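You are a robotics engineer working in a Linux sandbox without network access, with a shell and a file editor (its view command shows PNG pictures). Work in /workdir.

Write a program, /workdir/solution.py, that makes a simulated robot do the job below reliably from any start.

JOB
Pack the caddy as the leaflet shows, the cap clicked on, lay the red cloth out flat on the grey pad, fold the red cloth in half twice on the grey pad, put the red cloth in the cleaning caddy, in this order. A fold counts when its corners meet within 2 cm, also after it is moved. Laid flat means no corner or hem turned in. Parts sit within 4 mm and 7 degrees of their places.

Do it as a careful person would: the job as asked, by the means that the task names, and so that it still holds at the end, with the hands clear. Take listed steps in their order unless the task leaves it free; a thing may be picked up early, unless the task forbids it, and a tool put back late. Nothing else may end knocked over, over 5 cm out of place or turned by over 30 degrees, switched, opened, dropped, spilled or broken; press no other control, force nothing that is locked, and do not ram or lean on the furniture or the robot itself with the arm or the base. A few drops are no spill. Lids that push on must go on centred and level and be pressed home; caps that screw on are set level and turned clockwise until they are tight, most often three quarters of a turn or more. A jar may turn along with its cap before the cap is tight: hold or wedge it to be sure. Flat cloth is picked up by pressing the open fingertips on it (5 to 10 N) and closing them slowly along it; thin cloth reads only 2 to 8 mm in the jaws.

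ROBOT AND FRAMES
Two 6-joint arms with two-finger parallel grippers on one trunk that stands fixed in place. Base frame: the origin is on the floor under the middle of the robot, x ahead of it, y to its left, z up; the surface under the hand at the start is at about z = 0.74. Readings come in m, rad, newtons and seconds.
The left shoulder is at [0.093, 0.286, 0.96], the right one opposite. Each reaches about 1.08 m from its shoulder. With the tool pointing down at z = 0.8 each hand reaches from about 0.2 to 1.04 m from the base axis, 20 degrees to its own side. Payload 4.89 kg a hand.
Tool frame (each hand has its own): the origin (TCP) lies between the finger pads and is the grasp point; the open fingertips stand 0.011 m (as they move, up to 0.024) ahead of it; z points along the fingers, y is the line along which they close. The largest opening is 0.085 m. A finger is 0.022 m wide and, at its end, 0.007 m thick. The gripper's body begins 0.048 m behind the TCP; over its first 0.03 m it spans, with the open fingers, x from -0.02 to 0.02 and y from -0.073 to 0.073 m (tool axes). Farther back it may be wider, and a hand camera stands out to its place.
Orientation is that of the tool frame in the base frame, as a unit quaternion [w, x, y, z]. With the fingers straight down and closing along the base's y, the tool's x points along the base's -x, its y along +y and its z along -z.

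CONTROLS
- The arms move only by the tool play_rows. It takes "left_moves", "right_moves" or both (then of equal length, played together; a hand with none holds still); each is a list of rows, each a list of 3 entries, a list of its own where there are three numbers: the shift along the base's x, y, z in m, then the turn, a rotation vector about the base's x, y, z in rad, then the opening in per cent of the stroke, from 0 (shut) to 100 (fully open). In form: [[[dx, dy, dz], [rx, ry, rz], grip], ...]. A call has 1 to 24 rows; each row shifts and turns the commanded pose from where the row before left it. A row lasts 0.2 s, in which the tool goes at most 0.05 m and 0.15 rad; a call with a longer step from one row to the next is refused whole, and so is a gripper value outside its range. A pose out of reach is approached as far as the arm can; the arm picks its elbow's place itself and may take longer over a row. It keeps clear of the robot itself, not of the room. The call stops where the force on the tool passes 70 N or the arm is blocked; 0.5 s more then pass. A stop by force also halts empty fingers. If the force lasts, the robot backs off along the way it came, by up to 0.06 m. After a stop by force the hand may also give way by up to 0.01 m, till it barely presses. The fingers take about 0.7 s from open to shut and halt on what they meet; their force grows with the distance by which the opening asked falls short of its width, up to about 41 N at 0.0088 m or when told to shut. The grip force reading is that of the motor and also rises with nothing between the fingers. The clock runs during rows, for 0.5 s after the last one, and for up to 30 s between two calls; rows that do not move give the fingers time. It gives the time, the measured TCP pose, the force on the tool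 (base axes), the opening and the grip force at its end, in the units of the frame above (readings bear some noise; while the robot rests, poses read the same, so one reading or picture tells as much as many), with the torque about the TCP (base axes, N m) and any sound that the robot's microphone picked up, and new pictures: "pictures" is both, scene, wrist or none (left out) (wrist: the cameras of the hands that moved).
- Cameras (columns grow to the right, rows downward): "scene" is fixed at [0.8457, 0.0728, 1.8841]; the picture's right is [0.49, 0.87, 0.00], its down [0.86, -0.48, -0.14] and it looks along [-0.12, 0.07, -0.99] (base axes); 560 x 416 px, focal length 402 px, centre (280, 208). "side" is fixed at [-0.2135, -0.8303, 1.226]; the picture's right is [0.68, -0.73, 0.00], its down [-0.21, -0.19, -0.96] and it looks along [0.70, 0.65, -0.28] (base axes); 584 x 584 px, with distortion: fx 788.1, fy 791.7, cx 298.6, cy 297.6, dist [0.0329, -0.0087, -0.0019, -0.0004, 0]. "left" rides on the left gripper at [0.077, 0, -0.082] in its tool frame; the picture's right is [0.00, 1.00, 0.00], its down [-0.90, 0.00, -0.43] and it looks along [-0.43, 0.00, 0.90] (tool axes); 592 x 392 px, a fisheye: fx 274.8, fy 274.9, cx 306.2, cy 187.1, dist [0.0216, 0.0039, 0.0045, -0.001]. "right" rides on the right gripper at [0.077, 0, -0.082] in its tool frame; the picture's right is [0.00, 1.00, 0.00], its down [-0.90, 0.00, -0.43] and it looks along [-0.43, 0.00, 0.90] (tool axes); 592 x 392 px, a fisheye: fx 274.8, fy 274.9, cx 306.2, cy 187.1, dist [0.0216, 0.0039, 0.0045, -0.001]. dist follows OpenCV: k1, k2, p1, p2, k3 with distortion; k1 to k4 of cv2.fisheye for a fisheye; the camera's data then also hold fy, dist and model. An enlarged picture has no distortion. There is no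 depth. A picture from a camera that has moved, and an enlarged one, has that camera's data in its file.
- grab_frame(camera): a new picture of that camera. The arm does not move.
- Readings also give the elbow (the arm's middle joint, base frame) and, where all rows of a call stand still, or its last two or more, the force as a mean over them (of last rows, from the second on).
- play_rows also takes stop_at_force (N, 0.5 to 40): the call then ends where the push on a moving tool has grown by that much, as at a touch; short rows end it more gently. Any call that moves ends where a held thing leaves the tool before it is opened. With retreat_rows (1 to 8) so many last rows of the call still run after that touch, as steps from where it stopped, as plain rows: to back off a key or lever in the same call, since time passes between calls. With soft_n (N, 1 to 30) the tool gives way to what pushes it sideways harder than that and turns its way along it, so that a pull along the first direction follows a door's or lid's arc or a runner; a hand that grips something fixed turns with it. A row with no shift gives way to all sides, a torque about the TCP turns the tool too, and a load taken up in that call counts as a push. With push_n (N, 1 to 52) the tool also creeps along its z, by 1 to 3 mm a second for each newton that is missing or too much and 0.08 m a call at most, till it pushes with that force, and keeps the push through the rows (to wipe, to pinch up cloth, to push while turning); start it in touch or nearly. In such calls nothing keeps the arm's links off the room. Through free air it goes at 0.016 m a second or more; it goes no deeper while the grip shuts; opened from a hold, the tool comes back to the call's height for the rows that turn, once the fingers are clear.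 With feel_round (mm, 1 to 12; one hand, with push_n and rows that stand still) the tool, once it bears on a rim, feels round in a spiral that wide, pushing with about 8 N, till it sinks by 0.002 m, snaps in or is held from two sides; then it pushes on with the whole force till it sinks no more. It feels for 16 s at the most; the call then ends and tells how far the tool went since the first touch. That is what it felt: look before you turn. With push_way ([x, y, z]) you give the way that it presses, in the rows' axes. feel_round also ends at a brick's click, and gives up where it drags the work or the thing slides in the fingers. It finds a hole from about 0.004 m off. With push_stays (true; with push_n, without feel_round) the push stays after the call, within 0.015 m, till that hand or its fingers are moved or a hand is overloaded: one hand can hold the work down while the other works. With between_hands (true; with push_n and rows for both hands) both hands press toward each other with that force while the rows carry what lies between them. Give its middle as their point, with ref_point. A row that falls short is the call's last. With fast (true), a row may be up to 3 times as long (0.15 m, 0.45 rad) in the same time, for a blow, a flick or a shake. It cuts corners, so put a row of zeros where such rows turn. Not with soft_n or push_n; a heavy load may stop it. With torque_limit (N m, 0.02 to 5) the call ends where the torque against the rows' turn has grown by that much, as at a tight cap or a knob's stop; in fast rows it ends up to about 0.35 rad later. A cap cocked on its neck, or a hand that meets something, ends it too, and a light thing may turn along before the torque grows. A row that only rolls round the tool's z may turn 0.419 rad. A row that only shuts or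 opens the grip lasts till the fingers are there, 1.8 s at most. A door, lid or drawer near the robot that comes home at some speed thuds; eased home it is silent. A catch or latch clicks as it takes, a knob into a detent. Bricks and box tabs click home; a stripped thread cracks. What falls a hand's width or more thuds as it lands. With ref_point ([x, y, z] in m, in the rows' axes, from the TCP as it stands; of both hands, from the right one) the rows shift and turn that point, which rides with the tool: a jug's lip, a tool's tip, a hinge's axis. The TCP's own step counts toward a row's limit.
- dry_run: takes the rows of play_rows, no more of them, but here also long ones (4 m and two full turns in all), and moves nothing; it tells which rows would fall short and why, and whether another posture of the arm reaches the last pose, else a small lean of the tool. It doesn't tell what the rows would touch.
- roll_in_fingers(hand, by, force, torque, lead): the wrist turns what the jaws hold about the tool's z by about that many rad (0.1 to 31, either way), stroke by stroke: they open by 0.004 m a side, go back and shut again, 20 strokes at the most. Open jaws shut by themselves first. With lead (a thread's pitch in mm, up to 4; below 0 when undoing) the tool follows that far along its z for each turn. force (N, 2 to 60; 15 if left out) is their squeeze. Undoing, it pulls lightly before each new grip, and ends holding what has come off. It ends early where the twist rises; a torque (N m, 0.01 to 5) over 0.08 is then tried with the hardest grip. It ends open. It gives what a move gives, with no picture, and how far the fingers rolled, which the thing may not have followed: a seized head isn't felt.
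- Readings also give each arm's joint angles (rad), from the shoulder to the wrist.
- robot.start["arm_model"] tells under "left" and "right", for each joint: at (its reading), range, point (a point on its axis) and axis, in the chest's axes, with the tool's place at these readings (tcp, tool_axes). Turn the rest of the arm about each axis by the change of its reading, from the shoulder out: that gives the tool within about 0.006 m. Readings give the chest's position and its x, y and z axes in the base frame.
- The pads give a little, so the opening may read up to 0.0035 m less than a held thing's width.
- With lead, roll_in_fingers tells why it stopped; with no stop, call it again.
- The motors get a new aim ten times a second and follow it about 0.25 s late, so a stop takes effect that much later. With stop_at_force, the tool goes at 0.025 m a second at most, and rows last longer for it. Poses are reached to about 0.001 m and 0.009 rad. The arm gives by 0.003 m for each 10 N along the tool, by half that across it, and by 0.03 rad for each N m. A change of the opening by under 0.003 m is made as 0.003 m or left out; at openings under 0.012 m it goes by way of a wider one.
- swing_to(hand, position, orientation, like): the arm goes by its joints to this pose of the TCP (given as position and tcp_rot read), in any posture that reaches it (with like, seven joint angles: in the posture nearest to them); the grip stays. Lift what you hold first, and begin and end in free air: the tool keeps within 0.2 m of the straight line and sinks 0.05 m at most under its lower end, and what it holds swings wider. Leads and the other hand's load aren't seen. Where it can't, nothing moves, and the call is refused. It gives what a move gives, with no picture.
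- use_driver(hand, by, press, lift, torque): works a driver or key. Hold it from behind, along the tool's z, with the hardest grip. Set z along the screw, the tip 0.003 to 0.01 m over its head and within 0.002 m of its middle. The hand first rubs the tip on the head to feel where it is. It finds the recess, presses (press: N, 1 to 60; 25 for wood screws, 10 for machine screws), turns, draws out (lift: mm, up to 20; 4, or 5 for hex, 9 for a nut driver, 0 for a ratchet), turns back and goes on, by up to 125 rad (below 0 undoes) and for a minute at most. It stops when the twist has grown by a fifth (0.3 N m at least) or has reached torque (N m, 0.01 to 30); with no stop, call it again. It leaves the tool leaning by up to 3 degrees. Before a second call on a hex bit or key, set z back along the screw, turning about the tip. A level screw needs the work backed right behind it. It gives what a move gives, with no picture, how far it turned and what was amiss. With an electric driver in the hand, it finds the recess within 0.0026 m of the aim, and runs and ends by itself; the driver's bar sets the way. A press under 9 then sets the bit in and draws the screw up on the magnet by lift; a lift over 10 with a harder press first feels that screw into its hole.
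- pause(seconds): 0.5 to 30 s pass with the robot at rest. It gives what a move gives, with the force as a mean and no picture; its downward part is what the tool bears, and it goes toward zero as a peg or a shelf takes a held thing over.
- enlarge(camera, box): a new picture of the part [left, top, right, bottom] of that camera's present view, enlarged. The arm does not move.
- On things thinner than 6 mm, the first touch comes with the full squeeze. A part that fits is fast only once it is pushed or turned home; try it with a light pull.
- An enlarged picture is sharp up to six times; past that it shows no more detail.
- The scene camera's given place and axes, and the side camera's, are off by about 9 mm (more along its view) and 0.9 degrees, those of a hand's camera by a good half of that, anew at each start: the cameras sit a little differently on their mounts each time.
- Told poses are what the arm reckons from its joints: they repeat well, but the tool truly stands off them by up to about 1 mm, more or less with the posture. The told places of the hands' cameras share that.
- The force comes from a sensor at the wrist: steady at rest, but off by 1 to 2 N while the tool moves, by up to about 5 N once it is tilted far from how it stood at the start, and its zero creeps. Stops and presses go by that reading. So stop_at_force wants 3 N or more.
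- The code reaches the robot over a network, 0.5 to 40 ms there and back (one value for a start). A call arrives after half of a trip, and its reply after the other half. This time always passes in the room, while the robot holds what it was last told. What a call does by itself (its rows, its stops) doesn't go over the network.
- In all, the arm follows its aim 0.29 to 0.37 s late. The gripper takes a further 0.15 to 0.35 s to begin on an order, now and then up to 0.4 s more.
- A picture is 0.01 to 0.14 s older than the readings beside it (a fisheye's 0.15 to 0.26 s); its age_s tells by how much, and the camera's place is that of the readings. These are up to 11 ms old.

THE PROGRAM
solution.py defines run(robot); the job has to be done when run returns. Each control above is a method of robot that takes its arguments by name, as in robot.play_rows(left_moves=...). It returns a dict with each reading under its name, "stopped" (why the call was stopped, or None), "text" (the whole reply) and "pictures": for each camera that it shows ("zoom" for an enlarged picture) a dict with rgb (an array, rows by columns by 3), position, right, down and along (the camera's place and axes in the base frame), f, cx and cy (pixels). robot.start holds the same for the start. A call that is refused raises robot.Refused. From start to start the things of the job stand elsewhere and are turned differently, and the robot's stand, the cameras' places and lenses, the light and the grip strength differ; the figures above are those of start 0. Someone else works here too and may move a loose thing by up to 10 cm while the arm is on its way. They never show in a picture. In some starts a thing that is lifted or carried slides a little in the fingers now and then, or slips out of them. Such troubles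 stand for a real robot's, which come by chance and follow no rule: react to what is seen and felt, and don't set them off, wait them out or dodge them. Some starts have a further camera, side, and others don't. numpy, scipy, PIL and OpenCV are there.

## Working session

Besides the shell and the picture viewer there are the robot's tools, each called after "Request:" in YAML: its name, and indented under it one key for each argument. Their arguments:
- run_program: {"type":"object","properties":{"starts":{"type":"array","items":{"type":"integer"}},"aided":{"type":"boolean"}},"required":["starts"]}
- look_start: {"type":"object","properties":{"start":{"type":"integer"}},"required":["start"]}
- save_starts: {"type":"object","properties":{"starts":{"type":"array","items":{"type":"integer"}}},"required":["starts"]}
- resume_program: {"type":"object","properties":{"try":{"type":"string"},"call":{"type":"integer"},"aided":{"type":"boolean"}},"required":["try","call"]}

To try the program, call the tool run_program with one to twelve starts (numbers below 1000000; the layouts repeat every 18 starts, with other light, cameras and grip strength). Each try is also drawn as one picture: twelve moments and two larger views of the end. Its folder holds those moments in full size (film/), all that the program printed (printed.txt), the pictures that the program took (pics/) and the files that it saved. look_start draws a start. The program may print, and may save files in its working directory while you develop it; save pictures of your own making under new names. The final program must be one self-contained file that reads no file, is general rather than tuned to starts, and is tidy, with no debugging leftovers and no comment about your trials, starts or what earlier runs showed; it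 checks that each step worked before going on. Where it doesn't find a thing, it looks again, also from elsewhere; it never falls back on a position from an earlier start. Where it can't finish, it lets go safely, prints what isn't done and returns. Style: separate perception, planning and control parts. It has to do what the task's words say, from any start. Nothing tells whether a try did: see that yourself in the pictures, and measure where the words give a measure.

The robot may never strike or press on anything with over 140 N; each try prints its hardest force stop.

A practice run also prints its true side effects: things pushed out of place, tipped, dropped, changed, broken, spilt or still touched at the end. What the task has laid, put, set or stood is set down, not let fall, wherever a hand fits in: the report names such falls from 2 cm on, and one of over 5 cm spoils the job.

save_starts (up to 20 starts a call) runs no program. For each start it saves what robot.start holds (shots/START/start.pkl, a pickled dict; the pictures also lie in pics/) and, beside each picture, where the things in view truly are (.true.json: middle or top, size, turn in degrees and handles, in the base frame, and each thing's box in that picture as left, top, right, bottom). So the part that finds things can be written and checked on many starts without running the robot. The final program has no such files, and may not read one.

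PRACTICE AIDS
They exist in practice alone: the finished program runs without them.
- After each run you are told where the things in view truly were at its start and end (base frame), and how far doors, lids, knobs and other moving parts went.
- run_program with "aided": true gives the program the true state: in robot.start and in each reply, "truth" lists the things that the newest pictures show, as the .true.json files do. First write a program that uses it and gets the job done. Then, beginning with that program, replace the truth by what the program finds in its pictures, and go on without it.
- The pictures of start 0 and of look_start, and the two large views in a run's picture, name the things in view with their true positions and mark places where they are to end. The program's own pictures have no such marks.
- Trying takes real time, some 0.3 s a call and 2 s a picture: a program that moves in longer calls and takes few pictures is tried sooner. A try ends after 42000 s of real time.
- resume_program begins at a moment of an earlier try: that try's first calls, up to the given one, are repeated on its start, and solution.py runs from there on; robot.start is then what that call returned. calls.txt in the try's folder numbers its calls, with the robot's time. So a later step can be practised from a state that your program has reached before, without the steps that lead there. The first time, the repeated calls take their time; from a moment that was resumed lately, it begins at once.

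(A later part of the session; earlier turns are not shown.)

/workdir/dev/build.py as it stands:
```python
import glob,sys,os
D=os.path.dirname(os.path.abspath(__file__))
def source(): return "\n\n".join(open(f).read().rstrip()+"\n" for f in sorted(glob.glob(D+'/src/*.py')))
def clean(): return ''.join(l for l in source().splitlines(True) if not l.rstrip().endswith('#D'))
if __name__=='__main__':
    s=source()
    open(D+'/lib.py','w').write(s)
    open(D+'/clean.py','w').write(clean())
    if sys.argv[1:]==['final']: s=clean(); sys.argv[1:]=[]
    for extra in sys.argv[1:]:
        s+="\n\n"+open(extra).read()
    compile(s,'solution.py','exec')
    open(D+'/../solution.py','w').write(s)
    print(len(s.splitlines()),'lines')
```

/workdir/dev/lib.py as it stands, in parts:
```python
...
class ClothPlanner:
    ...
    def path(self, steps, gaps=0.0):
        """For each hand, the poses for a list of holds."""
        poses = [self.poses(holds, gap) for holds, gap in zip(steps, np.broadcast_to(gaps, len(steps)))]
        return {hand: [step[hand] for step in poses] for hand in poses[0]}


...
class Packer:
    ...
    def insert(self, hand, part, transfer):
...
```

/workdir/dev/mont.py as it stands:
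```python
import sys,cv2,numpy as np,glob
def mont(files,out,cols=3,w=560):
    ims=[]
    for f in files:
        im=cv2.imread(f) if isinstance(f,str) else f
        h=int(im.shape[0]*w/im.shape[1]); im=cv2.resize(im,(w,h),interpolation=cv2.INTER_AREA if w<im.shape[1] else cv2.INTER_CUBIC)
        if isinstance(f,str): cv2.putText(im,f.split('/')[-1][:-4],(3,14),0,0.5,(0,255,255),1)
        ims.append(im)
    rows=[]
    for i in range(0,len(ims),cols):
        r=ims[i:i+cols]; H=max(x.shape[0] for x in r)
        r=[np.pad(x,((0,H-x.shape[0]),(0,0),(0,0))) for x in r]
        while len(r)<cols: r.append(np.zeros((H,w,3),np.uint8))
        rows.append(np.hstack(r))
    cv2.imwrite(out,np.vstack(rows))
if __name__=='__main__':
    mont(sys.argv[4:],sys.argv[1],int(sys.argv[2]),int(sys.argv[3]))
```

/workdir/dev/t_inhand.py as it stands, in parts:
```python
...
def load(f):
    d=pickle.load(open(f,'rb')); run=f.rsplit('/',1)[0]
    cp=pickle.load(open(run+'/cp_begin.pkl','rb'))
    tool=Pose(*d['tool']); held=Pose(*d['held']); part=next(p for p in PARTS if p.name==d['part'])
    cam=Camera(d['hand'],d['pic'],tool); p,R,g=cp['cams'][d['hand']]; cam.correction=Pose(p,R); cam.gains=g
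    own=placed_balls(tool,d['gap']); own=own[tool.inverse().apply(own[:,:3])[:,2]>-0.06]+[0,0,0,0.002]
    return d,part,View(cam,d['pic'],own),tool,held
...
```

```bash
cd /workdir/dev; r=../runs; python3 mont.py ../v/a.png 4 420 $r/047_start51/tip18_001* $r/047_start51/tip19_002* $r/047_start51/tip19_003* $r/047_start51/tip20_005* $r/047_start46/tip11_001* $r/047_start46/tip12_002* $r/047_start46/tip12_003* $r/047_start46/tip13_005* $r/047_start51/sheet22.png $r/047_start51/tip22_006* $r/047_start51/sheet23.png $r/047_start51/tip24_008*; grep -h -E "SHOT (down|clamp)" $r/04[4-7]*/log.txt | cut -c1-150
```

```text
  SHOT down 0.5 [[649, 128, 745], [566, -155, 722], [565, -155, 729], [650, 127, 749]] 0.763 ['l gap 2.3 gf 21', 'r gap 2.3 gf 21']
  SHOT clamp 0.51 [[649, 128, 745], [563, -156, 743], [562, -156, 744], [649, 127, 749]] 0.763 ['l gap 2.3 gf 21', 'r gap 2.3 gf 21']
  SHOT down 0.5 [[647, 128, 745], [566, -157, 722], [565, -157, 730], [648, 126, 749]] 0.762 ['l gap 2.9 gf 4', 'r gap 2.3 gf 21']
  SHOT clamp 0.51 [[647, 128, 745], [562, -157, 743], [563, -157, 744], [648, 126, 749]] 0.762 ['l gap 2.3 gf 21', 'r gap 2.3 gf 21']
  SHOT clamp 0.27 [[575, 108, 739], [563, 118, 750], [567, 120, 744], [575, 107, 745]] 0.762 ['l gap 70.0 gf 0', 'r gap 4.3 gf 21']
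  SHOT down 0.25 [[680, -410, 759], [668, -414, 774], [665, -415, 766], [679, -409, 759]] 0.774 ['l gap 70.0 gf 0', 'r gap 5.6 gf 21']
  SHOT down 0.5 [[651, 128, 745], [565, -156, 726], [565, -155, 733], [651, 127, 749]] 0.763 ['l gap 2.3 gf 21', 'r gap 2.3 gf 21']
  SHOT clamp 0.51 [[651, 128, 745], [563, -156, 744], [564, -156, 745], [651, 127, 749]] 0.761 ['l gap 2.9 gf 20', 'r gap 2.3 gf 21']
  SHOT down 0.51 [[652, 127, 747], [649, 121, 745], [562, -158, 734], [565, -152, 736]] 0.762 ['l gap 2.4 gf 29', 'r gap 2.4 gf 29']
  SHOT clamp 0.52 [[653, 127, 747], [650, 122, 745], [562, -159, 743], [564, -151, 744]] 0.762 ['l gap 2.4 gf 30', 'r gap 2.4 gf 30']
  SHOT clamp 0.26 [[583, 115, 743], [583, 109, 739], [588, 116, 745], [587, 110, 745]] 0.758 ['l gap 70.3 gf 0', 'r gap 5.3 gf 6']
  SHOT down 0.26 [[673, -412, 756], [682, -412, 755], [669, -403, 757], [675, -402, 757]] 0.765 ['l gap 70.3 gf 0', 'r gap 5.9 gf 8']
  SHOT down 0.5 [[659, -151, 745], [653, -141, 747], [563, 135, 739], [574, 131, 719]] 0.762 ['l gap 2.3 gf 27', 'r gap 2.3 gf 27']
  SHOT down 0.49 [[563, 133, 731], [566, 122, 736], [664, -150, 747], [658, -144, 751]] 0.763 ['l gap 2.3 gf 27', 'r gap 2.3 gf 27']
  SHOT clamp 0.5 [[562, 134, 744], [565, 123, 745], [665, -149, 747], [658, -144, 750]] 0.762 ['l gap 2.3 gf 26', 'r gap 2.3 gf 27']
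  SHOT down 0.5 [[704, 81, 747], [701, 74, 745], [612, -204, 727], [615, -197, 745]] 0.765 ['l gap 2.8 gf 7', 'r gap 2.8 gf 8']
  SHOT down 0.49 [[702, 75, 748], [703, 72, 749], [611, -204, 734], [614, -203, 733]] 0.763 ['l gap 2.8 gf 5', 'r gap 2.3 gf 39']
  SHOT clamp 0.5 [[702, 75, 748], [703, 72, 749], [610, -204, 744], [613, -204, 743]] 0.763 ['l gap 2.3 gf 39', 'r gap 2.3 gf 39']
  SHOT clamp 0.26 [[634, 68, 744], [635, 67, 746], [639, 70, 752], [640, 66, 753]] 0.761 ['l gap 70.8 gf 0', 'r gap 3.9 gf 38']
  SHOT down 0.26 [[729, -458, 759], [727, -458, 759], [723, -453, 760], [723, -447, 762]] 0.766 ['l gap 70.8 gf 0', 'r gap 4.4 gf 39']
  SHOT down 0.5 [[701, 79, 745], [615, -203, 730], [614, -204, 737], [701, 77, 747]] 0.763 ['l gap 2.9 gf 5', 'r gap 2.4 gf 45']
  SHOT clamp 0.51 [[701, 79, 745], [613, -203, 742], [614, -205, 743], [701, 77, 747]] 0.762 ['l gap 2.4 gf 44', 'r gap 2.4 gf 44']
  SHOT clamp 0.25 [[628, 68, 739], [635, 76, 744], [643, 78, 743], [627, 66, 743]] 0.765 ['l gap 70.1 gf 0', 'r gap 4.8 gf 7']
  SHOT down 0.25 [[729, -461, 760], [715, -453, 760], [714, -457, 756], [729, -459, 763]] 0.77 ['l gap 70.1 gf 0', 'r gap 5.6 gf 10']
  SHOT down 0.5 [[614, -205, 726], [700, 74, 745], [705, 79, 748], [626, -194, 736]] 0.763 ['l gap 2.9 gf 4', 'r gap 2.9 gf 10']
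  SHOT clamp 0.51 [[613, -206, 742], [700, 74, 745], [705, 79, 748], [627, -193, 743]] 0.763 ['l gap 2.4 gf 44', 'r gap 2.9 gf 10']
  SHOT down 0.5 [[653, -149, 752], [565, 131, 731], [569, 136, 726], [650, -144, 750]] 0.763 ['l gap 2.9 gf 6', 'r gap 2.9 gf 5']
  SHOT clamp 0.52 [[653, -149, 752], [563, 131, 745], [566, 137, 744], [650, -144, 750]] 0.762 ['l gap 2.9 gf 6', 'r gap 2.3 gf 32']
  SHOT down 0.5 [[653, -150, 751], [657, -129, 751], [564, 136, 733], [563, 132, 736]] 0.763 ['l gap 2.9 gf 5', 'r gap 2.9 gf 6']
  SHOT clamp 0.51 [[653, -150, 751], [658, -128, 751], [562, 136, 743], [562, 132, 744]] 0.762 ['l gap 2.9 gf 6', 'r gap 2.3 gf 32']
  SHOT clamp 0.24 [[571, -130, 743], [584, -113, 740], [577, -143, 750], [588, -145, 749]] 0.772 ['l gap 69.9 gf 0', 'r gap 4.4 gf 32']
  SHOT down 0.24 [[803, -365, 767], [789, -354, 760], [815, -356, 758], [820, -355, 752]] 0.773 ['l gap 69.9 gf 0', 'r gap 4.4 gf 32']
  SHOT down 0.51 [[563, 140, 740], [573, 133, 722], [650, -148, 745], [647, -140, 748]] 0.763 ['l gap 2.9 gf 3', 'r gap 2.9 gf 5']
  SHOT clamp 0.51 [[563, 140, 744], [568, 136, 744], [651, -148, 745], [648, -139, 748]] 0.763 ['l gap 2.9 gf 4', 'r gap 2.9 gf 20']
  SHOT down 0.51 [[564, 141, 742], [564, 136, 742], [651, -147, 748], [648, -139, 748]] 0.763 ['l gap 2.9 gf 3', 'r gap 2.9 gf 4']
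  SHOT clamp 0.51 [[564, 141, 744], [564, 136, 743], [651, -147, 748], [648, -139, 748]] 0.763 ['l gap 2.9 gf 3', 'r gap 2.9 gf 20']
  SHOT down 0.5 [[564, 185, 725], [651, -95, 748], [656, -99, 754], [565, 178, 736]] 0.763 ['l gap 2.8 gf 4', 'r gap 2.8 gf 4']
  SHOT clamp 0.51 [[560, 185, 744], [651, -95, 748], [656, -99, 754], [564, 179, 745]] 0.763 ['l gap 2.8 gf 5', 'r gap 2.4 gf 31']
  SHOT down 0.5 [[655, 128, 751], [570, -152, 720], [568, -153, 731], [650, 111, 765]] 0.765 ['l gap 2.3 gf 26', 'r gap 2.3 gf 26']
  SHOT clamp 0.51 [[655, 128, 751], [562, -153, 743], [565, -153, 744], [650, 111, 765]] 0.765 ['l gap 2.9 gf 26', 'r gap 2.3 gf 26']
  SHOT clamp 0.26 [[581, 119, 746], [581, 115, 762], [585, 120, 756], [579, 111, 754]] 0.762 ['l gap 69.9 gf 0', 'r gap 5.2 gf 4']
  SHOT down 0.26 [[670, -410, 759], [667, -399, 771], [664, -403, 763], [676, -402, 769]] 0.771 ['l gap 69.9 gf 0', 'r gap 6.0 gf 5']
  SHOT down 0.5 [[565, -252, 732], [576, -252, 717], [651, 29, 748], [652, 26, 749]] 0.764 ['l gap 2.4 gf 38', 'r gap 2.4 gf 38']
  SHOT clamp 0.51 [[562, -252, 745], [580, -248, 743], [651, 29, 748], [652, 26, 750]] 0.762 ['l gap 3.2 gf 5', 'r gap 2.4 gf 38']
  SHOT down 0.5 [[618, -154, 725], [704, 126, 747], [703, 129, 745], [620, -152, 724]] 0.762 ['l gap 2.8 gf 7', 'r gap 2.4 gf 17']
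  SHOT clamp 0.51 [[612, -154, 744], [703, 126, 747], [702, 129, 745], [614, -153, 743]] 0.762 ['l gap 2.4 gf 40', 'r gap 2.4 gf 18']
  SHOT clamp 0.26 [[633, 115, 745], [628, 112, 741], [628, 115, 739], [629, 112, 752]] 0.759 ['l gap 70.8 gf 0', 'r gap 4.0 gf 40']
  SHOT down 0.25 [[721, -403, 755], [726, -411, 766], [723, -414, 765], [724, -399, 773]] 0.773 ['l gap 70.8 gf 0', 'r gap 4.4 gf 40']
```

View /workdir/v/a.png

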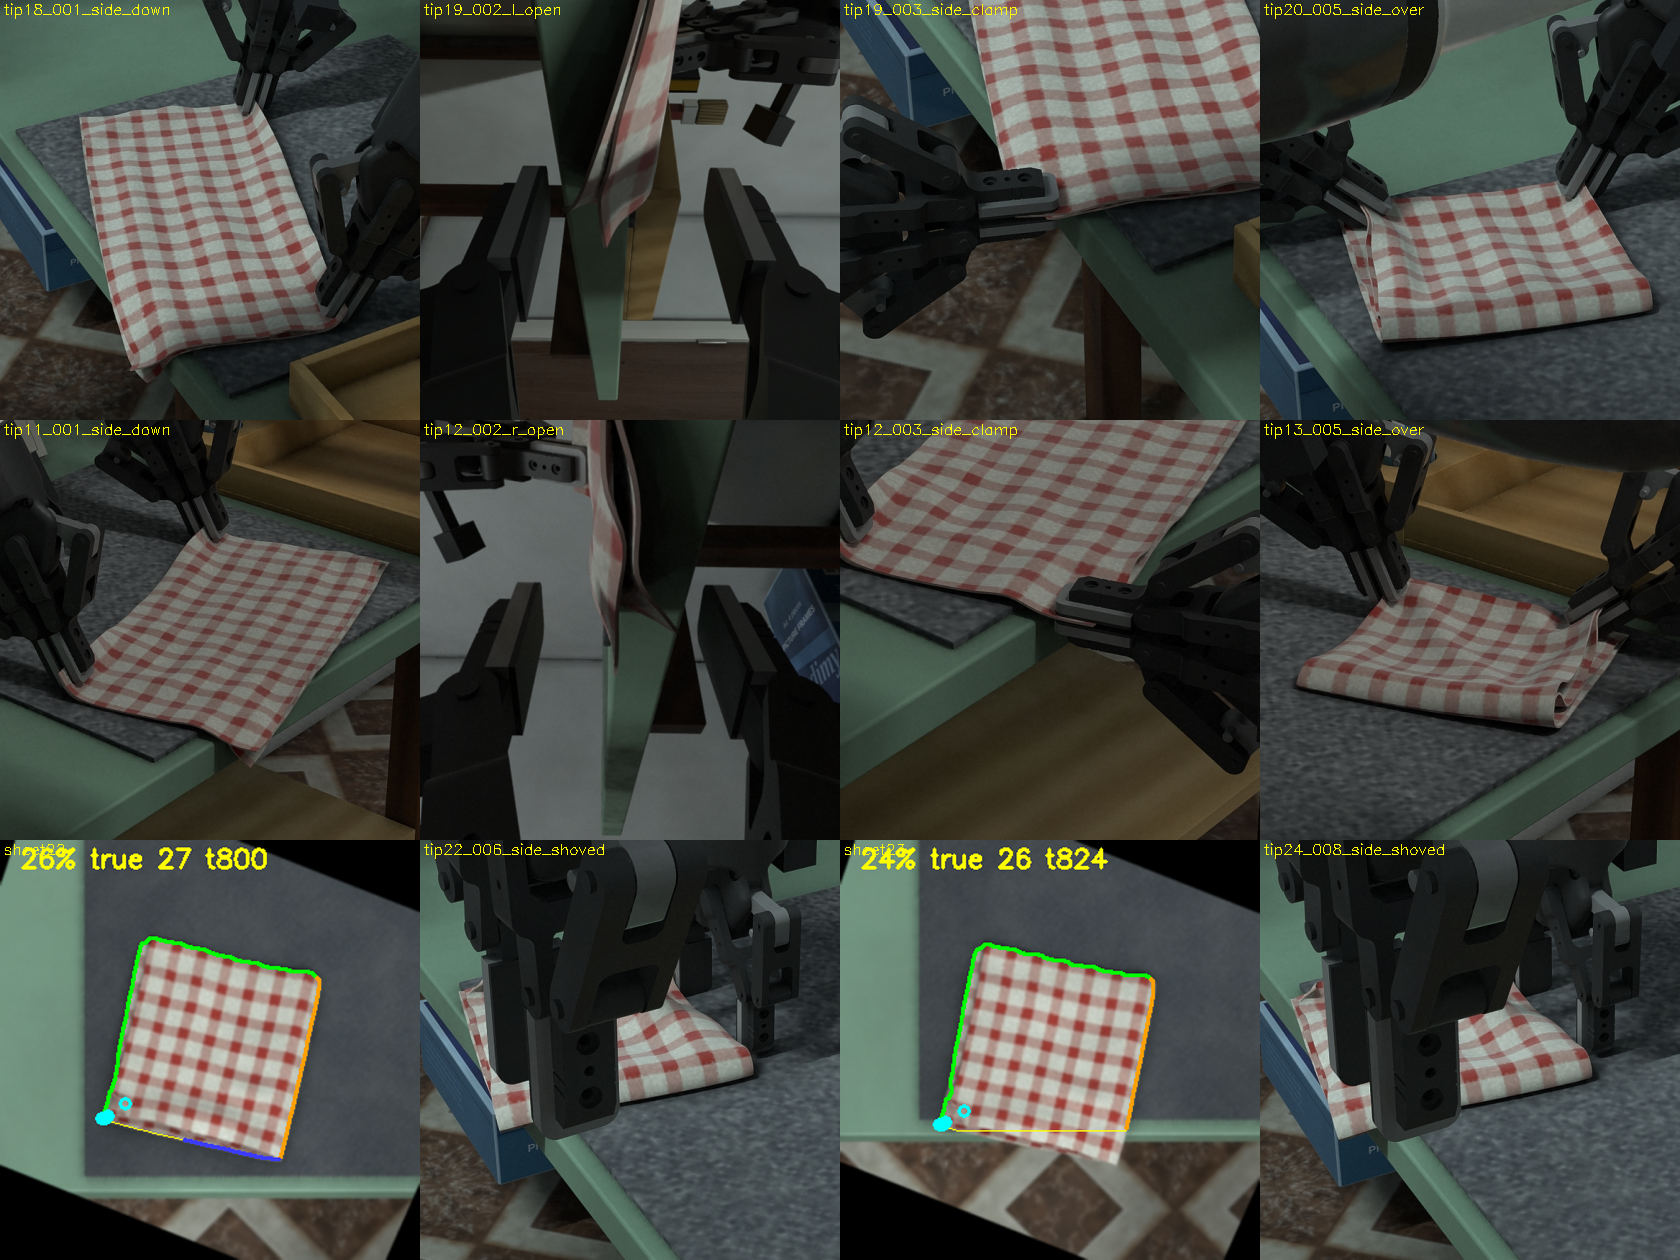

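```bash
cd /workdir/runs; grep -H -B1 -E "  jut " 04[4-7]*/log.txt | cut -c1-150 | grep -v "^--"; python3 - <<'E'
import json,glob
for n in range(18):
    T={t['name']:t for t in json.load(open(glob.glob(f'/workdir/shots/{n}/pics/*scene.true.json')[0]))} if 0 else None
import sys; sys.path.insert(0,'/workdir/dev')
E
cd ../dev; sed -n 1,40p t_cloth.py; cat mk.py; cat b_s.py
```

```text
047_start39/log.txt-  QUAD [[705, -53], [730, 93], [597, 116], [597, -38]] len [148. 135. 153. 109.] blunt [1. 3. 0. 0.] ragged 3
047_start39/log.txt:  jut 0.017831645028161425
047_start40/log.txt-  QUAD [[727, -116], [703, 30], [596, 16], [596, -139]] len [148. 107. 155. 132.] blunt [10.  1.  0.  0.] ragged 8
047_start40/log.txt:  jut 0.01922984077307921
047_start41/log.txt-  QUAD [[753, -98], [785, 47], [644, 73], [644, -78]] len [148. 143. 150. 110.] blunt [2. 4. 0. 0.] ragged 4
047_start41/log.txt:  jut 0.012815231289553447
047_start41/log.txt-  QUAD [[751, -97], [780, 49], [645, 71], [644, -79]] len [149. 137. 150. 108.] blunt [2. 4. 0. 0.] ragged 4
047_start41/log.txt:  jut 0.017448770901661553
047_start42/log.txt-  QUAD [[755, -86], [773, 51], [642, 71], [642, -71]] len [138. 132. 142. 114.] blunt [1. 4. 0. 0.] ragged 3
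047_start42/log.txt:  jut 0.021890114108744196
047_start42/log.txt-  QUAD [[756, -85], [773, 52], [642, 77], [642, -75]] len [138. 134. 152. 115.] blunt [1. 6. 0. 0.] ragged 7
047_start42/log.txt:  jut 0.021293044614418055
047_start43/log.txt-  QUAD [[779, -83], [706, 43], [577, -32], [652, -159]] len [146. 149. 147. 148.] blunt [3. 1. 0. 1.] ragged 2
047_start43/log.txt:  jut -0.033918483504430386
047_start43/log.txt-  QUAD [[761, -93], [707, 43], [574, -29], [652, -159]] len [147. 151. 152. 128.] blunt [6. 6. 0. 0.] ragged 21
047_start43/log.txt:  jut -0.013188037000707808
047_start43/log.txt-  QUAD [[759, -95], [707, 43], [573, -29], [652, -159]] len [147. 152. 152. 125.] blunt [4. 6. 0. 0.] ragged 21
047_start43/log.txt:  jut -0.010491202572220582
047_start43/log.txt-  QUAD [[718, -127], [713, 11], [596, 6], [596, -140]] len [138. 116. 145. 122.] blunt [6. 3. 0. 0.] ragged 5
047_start43/log.txt:  jut 0.02089140870251749
047_start46/log.txt-  QUAD [[725, -114], [703, 32], [594, 16], [593, -134]] len [148. 110. 151. 134.] blunt [3. 2. 0. 0.] ragged 3
047_start46/log.txt:  jut 0.02002330086346546
047_start46/log.txt-  QUAD [[721, -109], [695, 35], [594, 17], [593, -136]] len [146. 102. 153. 131.] blunt [2. 1. 0. 0.] ragged 3
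047_start46/log.txt:  jut 0.022374643895722718
047_start47/log.txt-  QUAD [[769, -38], [700, 91], [569, 20], [641, -108]] len [146. 149. 147. 146.] blunt [3. 2. 0. 1.] ragged 2
047_start47/log.txt:  jut -0.02385464980214741
047_start47/log.txt-  QUAD [[765, -30], [690, 95], [562, 17], [642, -107]] len [147. 150. 148. 145.] blunt [3. 2. 0. 1.] ragged 3
047_start47/log.txt:  jut -0.020972493660514624
047_start47/log.txt-  QUAD [[761, -22], [678, 98], [554, 15], [643, -106]] len [147. 149. 150. 145.] blunt [4. 2. 0. 0.] ragged 3
047_start47/log.txt:  jut -0.019448528634386675
047_start48/log.txt-  QUAD [[703, -46], [724, 99], [595, 119], [594, -30]] len [146. 131. 149. 111.] blunt [2. 1. 0. 0.] ragged 3
047_start48/log.txt:  jut 0.021509255265811572
047_start51/log.txt-  QUAD [[713, -149], [744, -4], [592, 25], [592, -125]] len [149. 155. 150. 123.] blunt [2. 6. 0. 0.] ragged 4
047_start51/log.txt:  jut 0.0059065091253391044
047_start51/log.txt-  QUAD [[711, -149], [741, -3], [592, 23], [592, -127]] len [149. 150. 150. 121.] blunt [2. 5. 0. 0.] ragged 3
047_start51/log.txt:  jut 0.009030743538701397
047_start51/log.txt-  QUAD [[711, -148], [738, -2], [592, 22], [592, -127]] len [149. 148. 150. 121.] blunt [2. 5. 0. 0.] ragged 3
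047_start51/log.txt:  jut 0.011292290103970731
047_start53/log.txt-  QUAD [[753, -47], [772, 98], [647, 113], [647, -35]] len [146. 126. 147. 107.] blunt [2. 3. 0. 0.] ragged 3
047_start53/log.txt:  jut 0.02263802658179881
from t_hem import *
import time,lib
D=pickle.load(open('t/sheets0.pkl','rb'))
def moved(S,shift):
    S=copy.copy(S); S.plan=copy.copy(S.plan); S.plan.origin=S.plan.origin+shift[:2]; S.outline=S.outline+at_height(shift,0); return S
class Q:
    def __init__(s,m,a,b,yaw=0):
        R=turn(UP*yaw); s.corners=m+np.array([[a,-b,0],[a,b,0],[-a,b,0],[-a,-b,0]])@R.T/2; s.outs=[R@heading(i*math.pi/2) for i in range(4)]; s.middle=m; s.lengths=np.array([b,a,b,a])
    def midpoint(s,e): return (s.corners[e]+s.corners[(e+1)%4])/2
def desc(c): return 'NONE' if c is None else 'cost %.1f %s %s'%(c.cost,'FLIP'*getattr(c,'flip',0),c.way[:2].round())+' '.join('%s %.2f>%.2f d%.0f'%(h[0],np.linalg.norm(x.tilt),np.linalg.norm(c.end[h].tilt),1000*x.draw) for h,x in c.start.items())
def setup(s):
    st=pickle.load(open(f'/workdir/shots/{s}/start.pkl','rb')); R=FakeRig(st); T={}
    for f in glob.glob(f'/workdir/shots/{s}/pics/*.true.json'):
        for t in json.load(open(f))['things']: T.setdefault(t['name'],{}).update(t)
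    room=Room(); room.pad=Pose(T['grey pad']['top']); room.caddy=Pose(room.pad.p+[-0.01,-0.31,-0.004]); room.packed=set(PARTS); room.outline=np.array([[-1,0,room.pad.p[0]-0.19]])
    room.leaflet=Box(Pose(room.pad.apply([0.2,0,0]),turn([0,0.55,0]))@Pose([0.05,0,0.16]),(0.1,0.46,0.38))
    return R,room,T
if __name__=='__main__':
  SH={i:rebuild(D[i][2]) for i in (0,2,4,10,1,14,22)}
  for s in map(int,sys.argv[1:]):
    R,room,T=setup(s); pl=ClothPlanner(R.arms,room); print(s,room.pad.p)
    for i,S in SH.items():
        m=np.array(T['red cloth']['centre']) if i in (0,2,4,10) else room.pad.p+[0,0.03,0]
        S=moved(S,m-S.outline.mean(0)); t0=time.time()
        for k,g in enumerate(spreading_grabs(S)):
            c=pl.spreading(g)
            if c and i!=22: break
            if i==22 and k<4: print('      hem',g.body.round(),desc(c))
            if i==22 and k==3: break
        print('  sheet',i,'grab',k,'unseen %.2f'%g.unseen,desc(c),'%.1fs'%(time.time()-t0))
    m=room.pad.p+[0,0.01,0.002]
    for tag,q,e in (('f1 side',Q(m,.296,.296),(1,3)),('f2 x',Q(m,.296,.148),(0,2)),('f1 x',Q(m,.296,.296),(0,2)),('f2 side',Q(m,.148,.296),(1,3))):
        t0=time.time(); print('  ',tag,desc(pl.folding(q,e)),'%.1fs'%(time.time()-t0))
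    for sp in range(4): print('   stow',sp,desc(pl.stowing(Q(m,.148,.148),sp)))
"""mk.py run cp body.py : build a resumable test"""
import sys,pickle,subprocess
d=open(f'/workdir/runs/{sys.argv[1]}/cp_{sys.argv[2]}.pkl','rb').read()
body=open(sys.argv[3]).read()
open('/tmp/body.py','w').write('CP=%r\n'%d+'''
def run(robot):
    open('cp.pkl','wb').write(CP)
    try:
        room, rig, survey = resumed(robot, 'cp.pkl'); LIMIT[0] = 1e9
        body(rig, room, survey)
    except Exception:
        log(traceback.format_exc())
'''+body)
subprocess.run(['python3','build.py','dbg.py','/tmp/body.py'])
X = dict(a=0.029, inset=0.008, h=0.06, back=0.012, lean=0.9, gap=0.04, under=0.026, entry=0.0, relax=True)
def body(rig, room, survey):
    f = Folder(rig, room, survey)
    quad = Quad(f.inspect()); pl = f.planner; caddy = room.caddy
    far, right = quad.outs[0], quad.outs[3]; corner = quad.corners[0]; mid = at_height(quad.midpoint(3), room.pad.p[2])
    log('X', X, mid, right)
    lead = Hold(corner - X['a'] * right - X['inset'] * far, bearing(far))
    lead.draw = PINCH_GAP / 2; lead.p += lead.draw * lead.line
    lead = pl.options('left', lead, True, 3.0)[0][1]; log('lead', lead.p, lead.tilt)
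    R = turn(X['lean'] * np.cross(UP, right)) @ tool_axes(bearing(right) + math.pi / 2)
    up_way = R[:, 1] * np.sign(R[2, 1])
    def scoop(depth, gap, along=0.0, rise=0.0):
        return Pose(mid - depth * right + along * far + (0.0015 + 0.007 * math.sin(X['lean']) + rise) * UP + gap / 2 * up_way - finger_reach(gap) * R[:, 2], R)
    g = X['gap']
    rig.travel('right', scoop(-0.028, g, 0, 0.03), g)
    rig.move({'right': scoop(-0.028, g, 0, 0.004)}, step=0.012)
    rig.move({'right': scoop(-0.028, g, 0, -0.006)}, step=0.003, stop_at_force=3.0)
    log('  touch', (rig.pose('right').p - scoop(-0.028, g).p) * 1000)
    rig.move({'right': scoop(-0.028, g)}); rig.rest()
    log('  F', rig.force('right'))
    held = f.pinch({'left': lead}, ONE_LAYER)
    up = {'left': lead.shifted(X['h'] * UP - X['back'] * far + 0.021 * right)}
    f.carry(course(held, up, 8))
    log('ball gap', ball_gap(rig.balls('left'), rig.arms['right'].balls(scoop(X['under'], g), g)), pl.boxes.gap(rig.arms['right'].balls(scoop(-0.028, g), g)))
    shot(rig, 'lifted', mid + 0.03 * UP)
    tipshot(rig, ['right'], 'before', 0, 0.2)
    rig.move({'right': [scoop(0.012, g, X['entry']), scoop(X['under'], g)]}, step=0.008)
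    tipshot(rig, ['right'], 'under', 0, 0.16)
    if X['relax']:
        f.unpinch(f.carry(course(up, {'left': lead.shifted(0.01 * UP)}, 7)))
        tipshot(rig, ['right'], 'relaxed', 0, 0.16)
        shot(rig, 'relaxed', mid + 0.03 * UP)
    gaps = np.array([0.034, 0.028, 0.022, 0.016, 0.012, 0, 0, 0, 0])
    rig.play({'right': [scoop(X['under'], max(q, 0.005)) for q in gaps]}, {'right': gaps}); pinched(rig, HANDS)
    tipshot(rig, ['right'], 'shut', 0, 0.16)
    rig.park('left')
    if not f.holding('right'): return
    second = Hold.of(rig.pose('right')); way = -caddy.R[:, 1]
    end = {'right': Hold(caddy.apply(Caddy.TRAY_MIDDLE) + 0.06 * way + 0.01 * UP, bearing(way) + math.pi / 2)}
    carry = Carry(0, {'right': second}, end, way)
    hang = carry.hanging(end, 0.207, 0.15)
    holds = f.carry(course({'right': second}, hang, 16, 0.7))
    shot(rig, "ferry", rig.pose("right").p - 0.08 * UP)
    steps = pl.bedding(carry, holds)
    f.carry(steps[:13]); shot(rig, 'comb', rig.pose('right').p - 0.04 * UP)
    holds = f.carry(steps[13:] + course(steps[-1], carry.leaning(carry.end, 0.55), 3))
    shot(rig, "down", room.caddy.apply(Caddy.TRAY_MIDDLE))
    rig.grip({'right': 0.022})
    f.withdraw(f.follow(course(holds, shifted(holds, 0.012 * carry.way + 0.02 * UP), 4) + [shifted(holds, 0.03 * carry.way + 0.035 * UP)], [0.022] * 5))
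    f.inspect(); shot(rig, "stowed", room.caddy.apply(Caddy.TRAY_MIDDLE))
    log("STOWED", corner_spread(rig))
```

```bash
cd /workdir/dev; r=../runs; python3 mont.py ../v/a.png 4 440 $r/047_start40/sheet27.png $r/047_start40/tip26*down* $r/047_start41/sheet09.png $r/047_start41/tip08*down* $r/047_start43/sheet15.png $r/047_start43/sheet16.png $r/047_start47/sheet29.png $r/047_start47/sheet30.png $r/047_start43/sheet45.png $r/047_start42/sheet46.png $r/047_start48/sheet43.png $r/047_start40/sheet45.png
```

```text
(no output)
```

View /workdir/v/a.png

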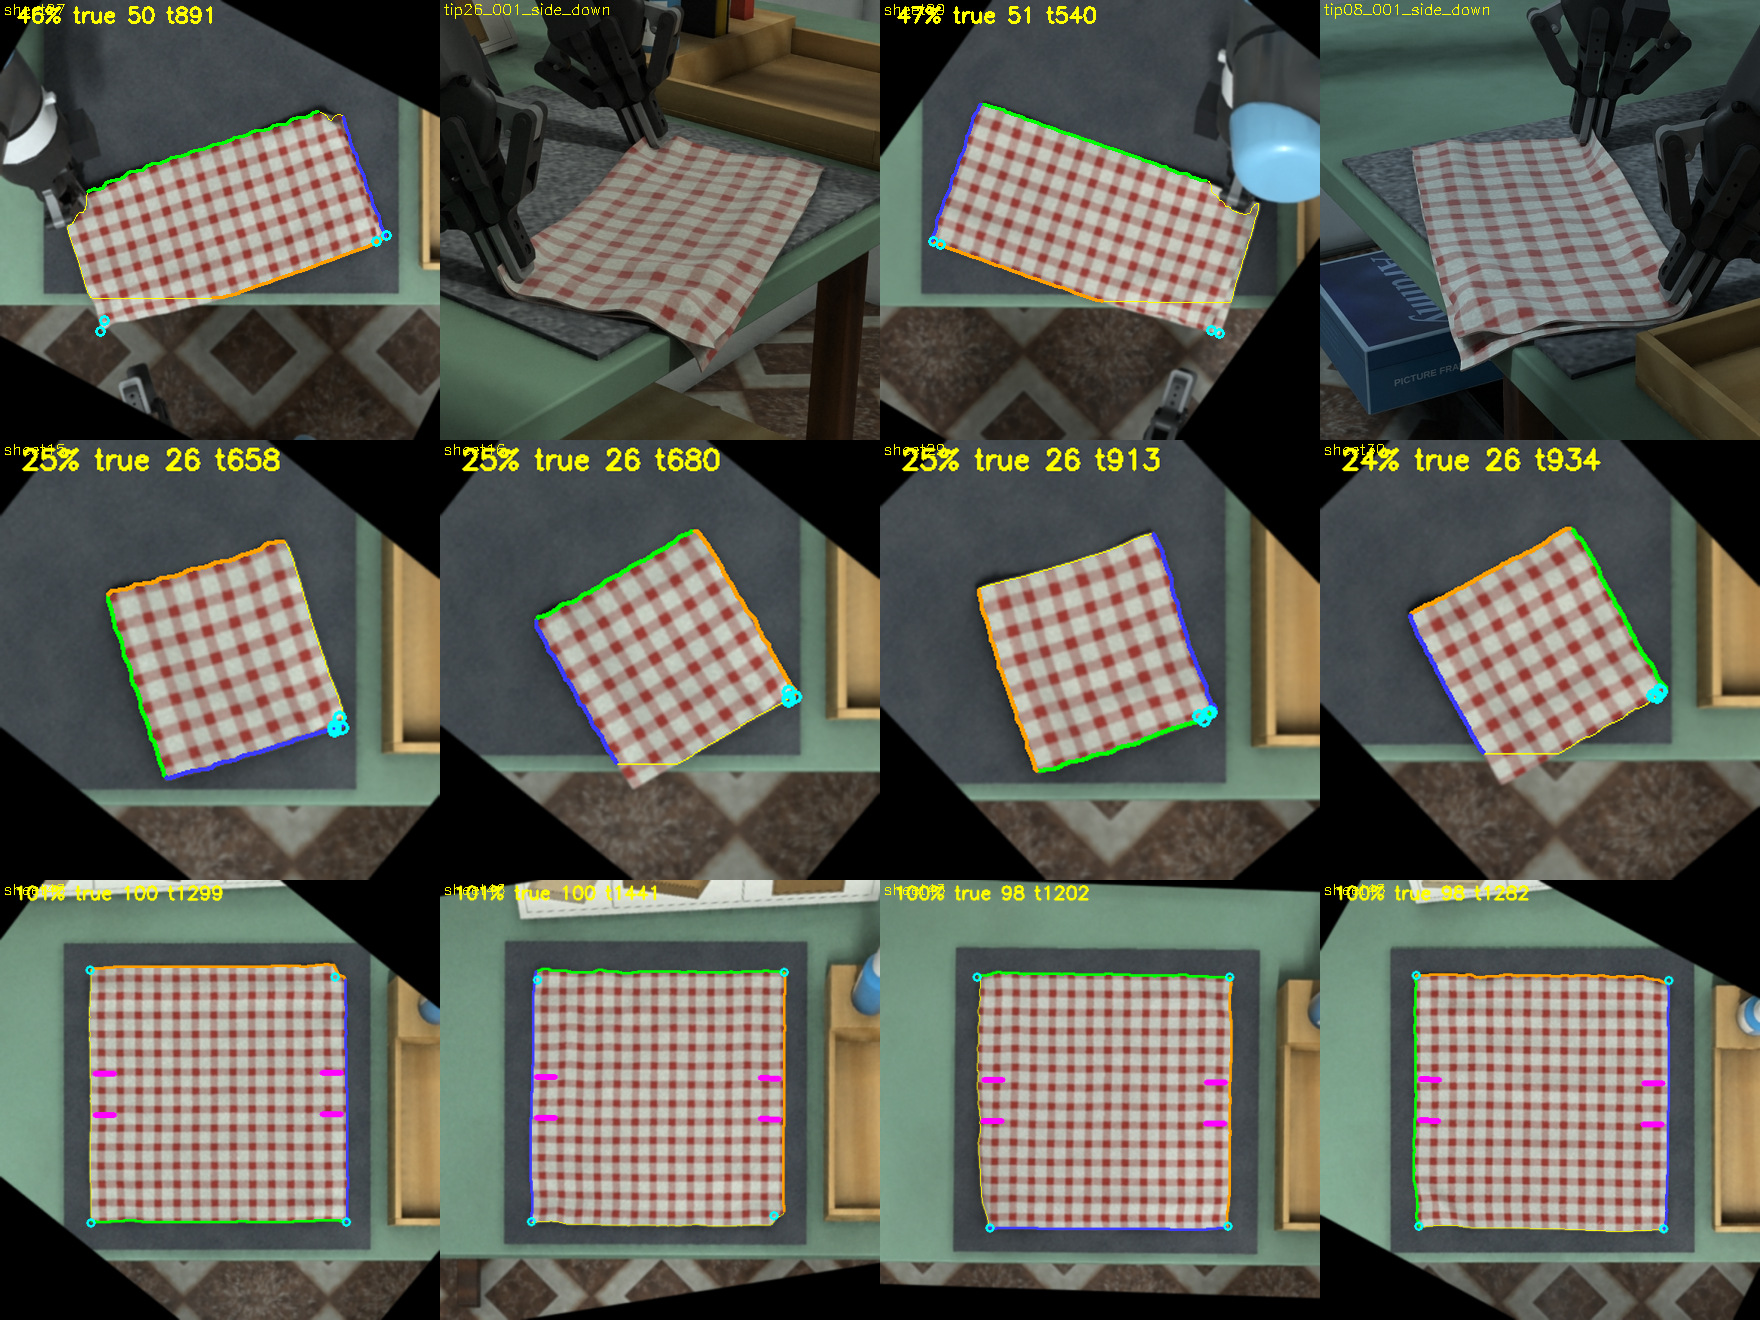

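```bash
cd /workdir/runs; for n in 42 43 48 40 47 51 46 41; do echo == $n; grep -E "^SHEET|  QUAD|SMOOTH|PLAN|CHECKPOINT flat|TROUBLE" 047_start$n/log.txt | awk '/^SHEET/{s=$0; split($0,a," "); ar=a[4]; next} /QUAD/{ if (ar>0.9) {sub(/hems.*\]/,"",s); sub(/.*len/,"len",$0); print s, $0}; next} /SMOOTH|CHECKPOINT|TROUBLE/{print}' | cut -c1-200; done
```

```text
== 42
SHEET 11  area 1.007 true 1.0 [[972, 62, 748], [971, -232, 745], [679, -233, 751], [677, 59, 746]]  t617 real 1636 len [293. 297. 296. 299.] blunt [4. 0. 3. 5.] ragged 4
CHECKPOINT flat t 616.6 pics 80 real 1636
TROUBLE afresh the cloth does not lie inside the tray
SHEET 40  area 0.902 true 0.91 [[681, -221, 745], [972, -202, 763], [952, 16, 761], [691, 31, 759]]  t1307 real 5998 len [260. 298. 269. 297.] blunt [4. 6. 5. 2.] ragged 5
SHEET 44  area 1.004 true 1.0 [[975, -231, 745], [966, 57, 764], [679, 64, 745], [687, -221, 745]]  t1405 real 6607 len [294. 299. 296. 297.] blunt [ 1.  2.  3. 11.] ragged 8
  SMOOTH right [ 0.6775 -0.23    0.7459]
SHEET 45  area 1.008 true 1.0 [[970, -236, 745], [961, 54, 764], [677, 61, 745], [684, -224, 745]]  t1423 real 6653 len [295. 296. 298. 298.] blunt [ 1.  3.  4. 12.] ragged 9
  SMOOTH right [ 0.6718 -0.2352  0.7459]
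SHEET 46  area 1.008 true 1.0 [[970, -236, 745], [961, 54, 764], [677, 61, 745], [684, -224, 745]]  t1441 real 6697 len [295. 296. 298. 298.] blunt [ 1.  3.  4. 12.] ragged 8
CHECKPOINT flat t 1441.2 pics 141 real 6697
== 43
TROUBLE no hand can take the mister cap where it is
SHEET 11  area 1.007 true 0.98 [[631, -132, 746], [629, 162, 746], [922, 163, 745], [926, -127, 745]]  t570 real 1631 len [293. 298. 298. 297.] blunt [2. 6. 3. 2.] ragged 4
CHECKPOINT flat t 570.2 pics 84 real 1631
TROUBLE afresh the folded cloth does not come to the table's edge
SHEET 36  area 0.999 true 1.0 [[921, -132, 750], [638, -117, 756], [629, 162, 746], [921, 161, 745]]  t1106 real 4374 len [291. 296. 298. 298.] blunt [ 2.  2.  5. 15.] ragged 10
  SMOOTH right [ 0.6309 -0.134   0.7462]
SHEET 37  area 0.996 true 0.99 [[893, -158, 750], [616, -150, 754], [600, 134, 746], [890, 136, 745]]  t1125 real 4413 len [293. 300. 298. 294.] blunt [ 2.  2.  0. 14.] ragged 10
  SMOOTH right [ 0.6067 -0.1617  0.7462]
SHEET 38  area 0.942 true 0.98 [[873, -177, 750], [591, -171, 751], [579, 113, 738], [868, 117, 745]]  t1144 real 4452 len [292. 274. 299. 283.] blunt [3. 2. 0. 0.] ragged 3
SHEET 42  area 1.010 true 0.98 [[629, -132, 746], [915, -120, 745], [924, 163, 746], [630, 162, 746]]  t1230 real 4762 len [296. 296. 297. 299.] blunt [12.  3.  2.  2.] ragged 9
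  SMOOTH right [ 0.929  -0.1314  0.7462]
SHEET 43  area 1.008 true 0.99 [[648, -152, 746], [932, -138, 745], [940, 146, 745], [648, 143, 746]]  t1249 real 4802 len [297. 295. 297. 297.] blunt [11.  3.  2.  2.] ragged 8
  SMOOTH right [ 0.9458 -0.1496  0.7462]
SHEET 44  area 1.007 true 1.0 [[666, -171, 745], [950, -156, 745], [956, 128, 745], [664, 124, 746]]  t1268 real 4849 len [297. 295. 297. 298.] blunt [12.  4.  2.  3.] ragged 9
SHEET 45  area 1.009 true 1.0 [[635, -135, 747], [919, -122, 745], [927, 162, 745], [634, 161, 746]]  t1299 real 5018 len [297. 295. 299. 297.] blunt [12.  4.  2.  2.] ragged 8
CHECKPOINT flat t 1298.7 pics 150 real 5018
== 48
SHEET 20  area 0.963 true 0.97 [[923, -181, 746], [913, 109, 745], [627, 111, 745], [630, -152, 745]]  t722 real 2577 len [295. 296. 276. 297.] blunt [ 6. 10.  2.  1.] ragged 8
SHEET 24  area 0.985 true 0.97 [[631, -185, 745], [634, 110, 747], [925, 112, 748], [923, -155, 758]]  t806 real 3023 len [282. 296. 301. 298.] blunt [2. 1. 6. 6.] ragged 6
SHEET 28  area 0.987 true 0.97 [[630, -181, 745], [633, 108, 746], [926, 112, 748], [923, -156, 759]]  t888 real 3335 len [284. 295. 301. 299.] blunt [4. 0. 6. 7.] ragged 6
SHEET 32  area 0.990 true 0.97 [[632, -183, 745], [634, 108, 745], [926, 113, 748], [924, -157, 759]]  t972 real 3672 len [286. 294. 301. 299.] blunt [4. 0. 5. 7.] ragged 6
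SHEET 36  area 0.983 true 0.98 [[629, 108, 745], [923, 110, 746], [927, -184, 747], [654, -183, 760]]  t1056 real 3954 len [293. 302. 298. 281.] blunt [1. 3. 8. 1.] ragged 9
SHEET 40  area 0.996 true 0.98 [[923, 115, 745], [922, -181, 747], [631, -178, 751], [630, 96, 761]]  t1143 real 4262 len [298. 299. 290. 295.] blunt [ 2.  5. 12.  3.] ragged 11
  SMOOTH left [0.6293 0.1102 0.7454]
SHEET 41  area 0.993 true 0.97 [[907, 130, 745], [909, -165, 747], [619, -166, 751], [614, 111, 761]]  t1158 real 4301 len [299. 298. 290. 292.] blunt [ 2.  5. 10.  4.] ragged 9
  SMOOTH left [0.6143 0.1224 0.7454]
SHEET 42  area 0.994 true 1.0 [[892, 145, 745], [897, -150, 747], [607, -154, 751], [599, 123, 761]]  t1173 real 4343 len [298. 298. 291. 293.] blunt [2. 6. 0. 3.] ragged 9
SHEET 43  area 0.995 true 0.98 [[923, 116, 745], [923, -179, 748], [632, -177, 751], [630, 101, 761]]  t1202 real 4414 len [297. 298. 290. 295.] blunt [2. 5. 9. 3.] ragged 8
CHECKPOINT flat t 1201.6 pics 136 real 4414
TROUBLE afresh the cloth does not lie inside the tray
== 40
TROUBLE stopped in row 2 (left hand): the force on the tool passed its limit at 84 N (the readings are from after the stop); the commanded pose is now the measured one
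SHEET 26  area 0.993 true 0.99 [[921, -132, 749], [630, -121, 745], [631, 168, 750], [924, 161, 758]]  t838 real 3379 len [293. 297. 294. 294.] blunt [1. 2. 2. 6.] ragged 4
CHECKPOINT flat t 838.1 pics 95 real 3379
TROUBLE afresh the fold is not neat: its outline is ragged
SHEET 41  area 0.911 true 0.9 [[914, -132, 746], [926, 160, 748], [632, 164, 745], [641, -92, 772]]  t1185 real 4841 len [276. 298. 262. 296.] blunt [5. 2. 5. 1.] ragged 14
SHEET 45  area 0.998 true 0.98 [[925, 162, 746], [632, 159, 749], [629, -128, 745], [919, -134, 745]]  t1282 real 5539 len [296. 292. 295. 298.] blunt [8. 1. 5. 5.] ragged 6
CHECKPOINT flat t 1282.1 pics 125 real 5539
TROUBLE afresh the robot refused a move: row 1 steps farther than a row can; nothing moved
== 47
SHEET 17  area 0.977 true 0.97 [[628, -77, 749], [637, 211, 747], [924, 214, 748], [919, -75, 762]]  t645 real 2222 len [297. 297. 286. 293.] blunt [0. 4. 8. 1.] ragged 11
SHEET 25  area 0.995 true 0.98 [[927, 212, 748], [919, -81, 745], [629, -78, 754], [631, 211, 747]]  t826 real 3106 len [292. 294. 296. 298.] blunt [6. 0. 4. 5.] ragged 5
CHECKPOINT flat t 826.5 pics 95 real 3106
TROUBLE afresh the folded cloth does not come to the table's edge
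== 51
SHEET 14  area 0.985 true 0.97 [[630, 17, 748], [633, -275, 754], [924, -281, 745], [879, -36, 746]]  t607 real 2165 len [292. 296. 295. 298.] blunt [ 3. 32.  4.  6.] ragged 24
SHEET 18  area 1.010 true 0.99 [[632, -279, 751], [927, -274, 752], [923, 18, 745], [629, 11, 745]]  t698 real 2575 len [294. 298. 298. 299.] blunt [1. 3. 3. 7.] ragged 5
CHECKPOINT flat t 698.1 pics 88 real 2575
TROUBLE afresh the folded cloth does not come to the table's edge
== 46
TROUBLE stopped in row 20 (left hand): the held thing left the tool; the commanded pose is now the measured one
TROUBLE the mister bottle is not where it was seen
TROUBLE the mister bottle is not where it was seen
TROUBLE no free way for the hand
TROUBLE no free way for the hand
TROUBLE no free way for the hand
TROUBLE the fingers met something on their way to the mister bottle
TROUBLE stopped in row 9 (right hand): the held thing left the tool; the commanded pose is now the measured one
TROUBLE the fingers do not hold the mister cap
TROUBLE the fingers do not hold the felt eraser
TROUBLE stopped in row 6 (left hand): the held thing left the tool; the commanded pose is now the measured one
SHEET 11  area 0.984 true 0.97 [[630, 166, 750], [919, 157, 754], [921, -135, 749], [627, -119, 745]]  t808 real 2026 len [290. 293. 293. 297.] blunt [4. 0. 2. 5.] ragged 5
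CHECKPOINT flat t 808.1 pics 176 real 2026
TROUBLE afresh the robot refused a move: row 1 steps farther than a row can; nothing moved
SHEET 36  area 0.988 true 0.98 [[635, 167, 751], [924, 155, 745], [920, -137, 745], [626, -122, 745]]  t1330 real 4753 len [290. 291. 297. 297.] blunt [6. 1. 3. 6.] ragged 5
CHECKPOINT flat t 1329.7 pics 216 real 4753
TROUBLE afresh the robot refused a move: row 1 steps farther than a row can; nothing moved
== 41
SHEET 8  area 0.999 true 0.98 [[679, 65, 746], [975, 57, 745], [975, -233, 745], [682, -223, 755]]  t486 real 1315 len [294. 297. 295. 296.] blunt [2. 3. 3. 7.] ragged 6
CHECKPOINT flat t 486.5 pics 74 real 1315
TROUBLE afresh the fold is not neat: its outline is ragged
SHEET 20  area 0.999 true 1.0 [[972, 59, 745], [682, 63, 747], [674, -227, 748], [965, -230, 745]]  t766 real 2837 len [291. 295. 298. 299.] blunt [7. 3. 6. 2.] ragged 5
CHECKPOINT flat t 766.3 pics 93 real 2837
```

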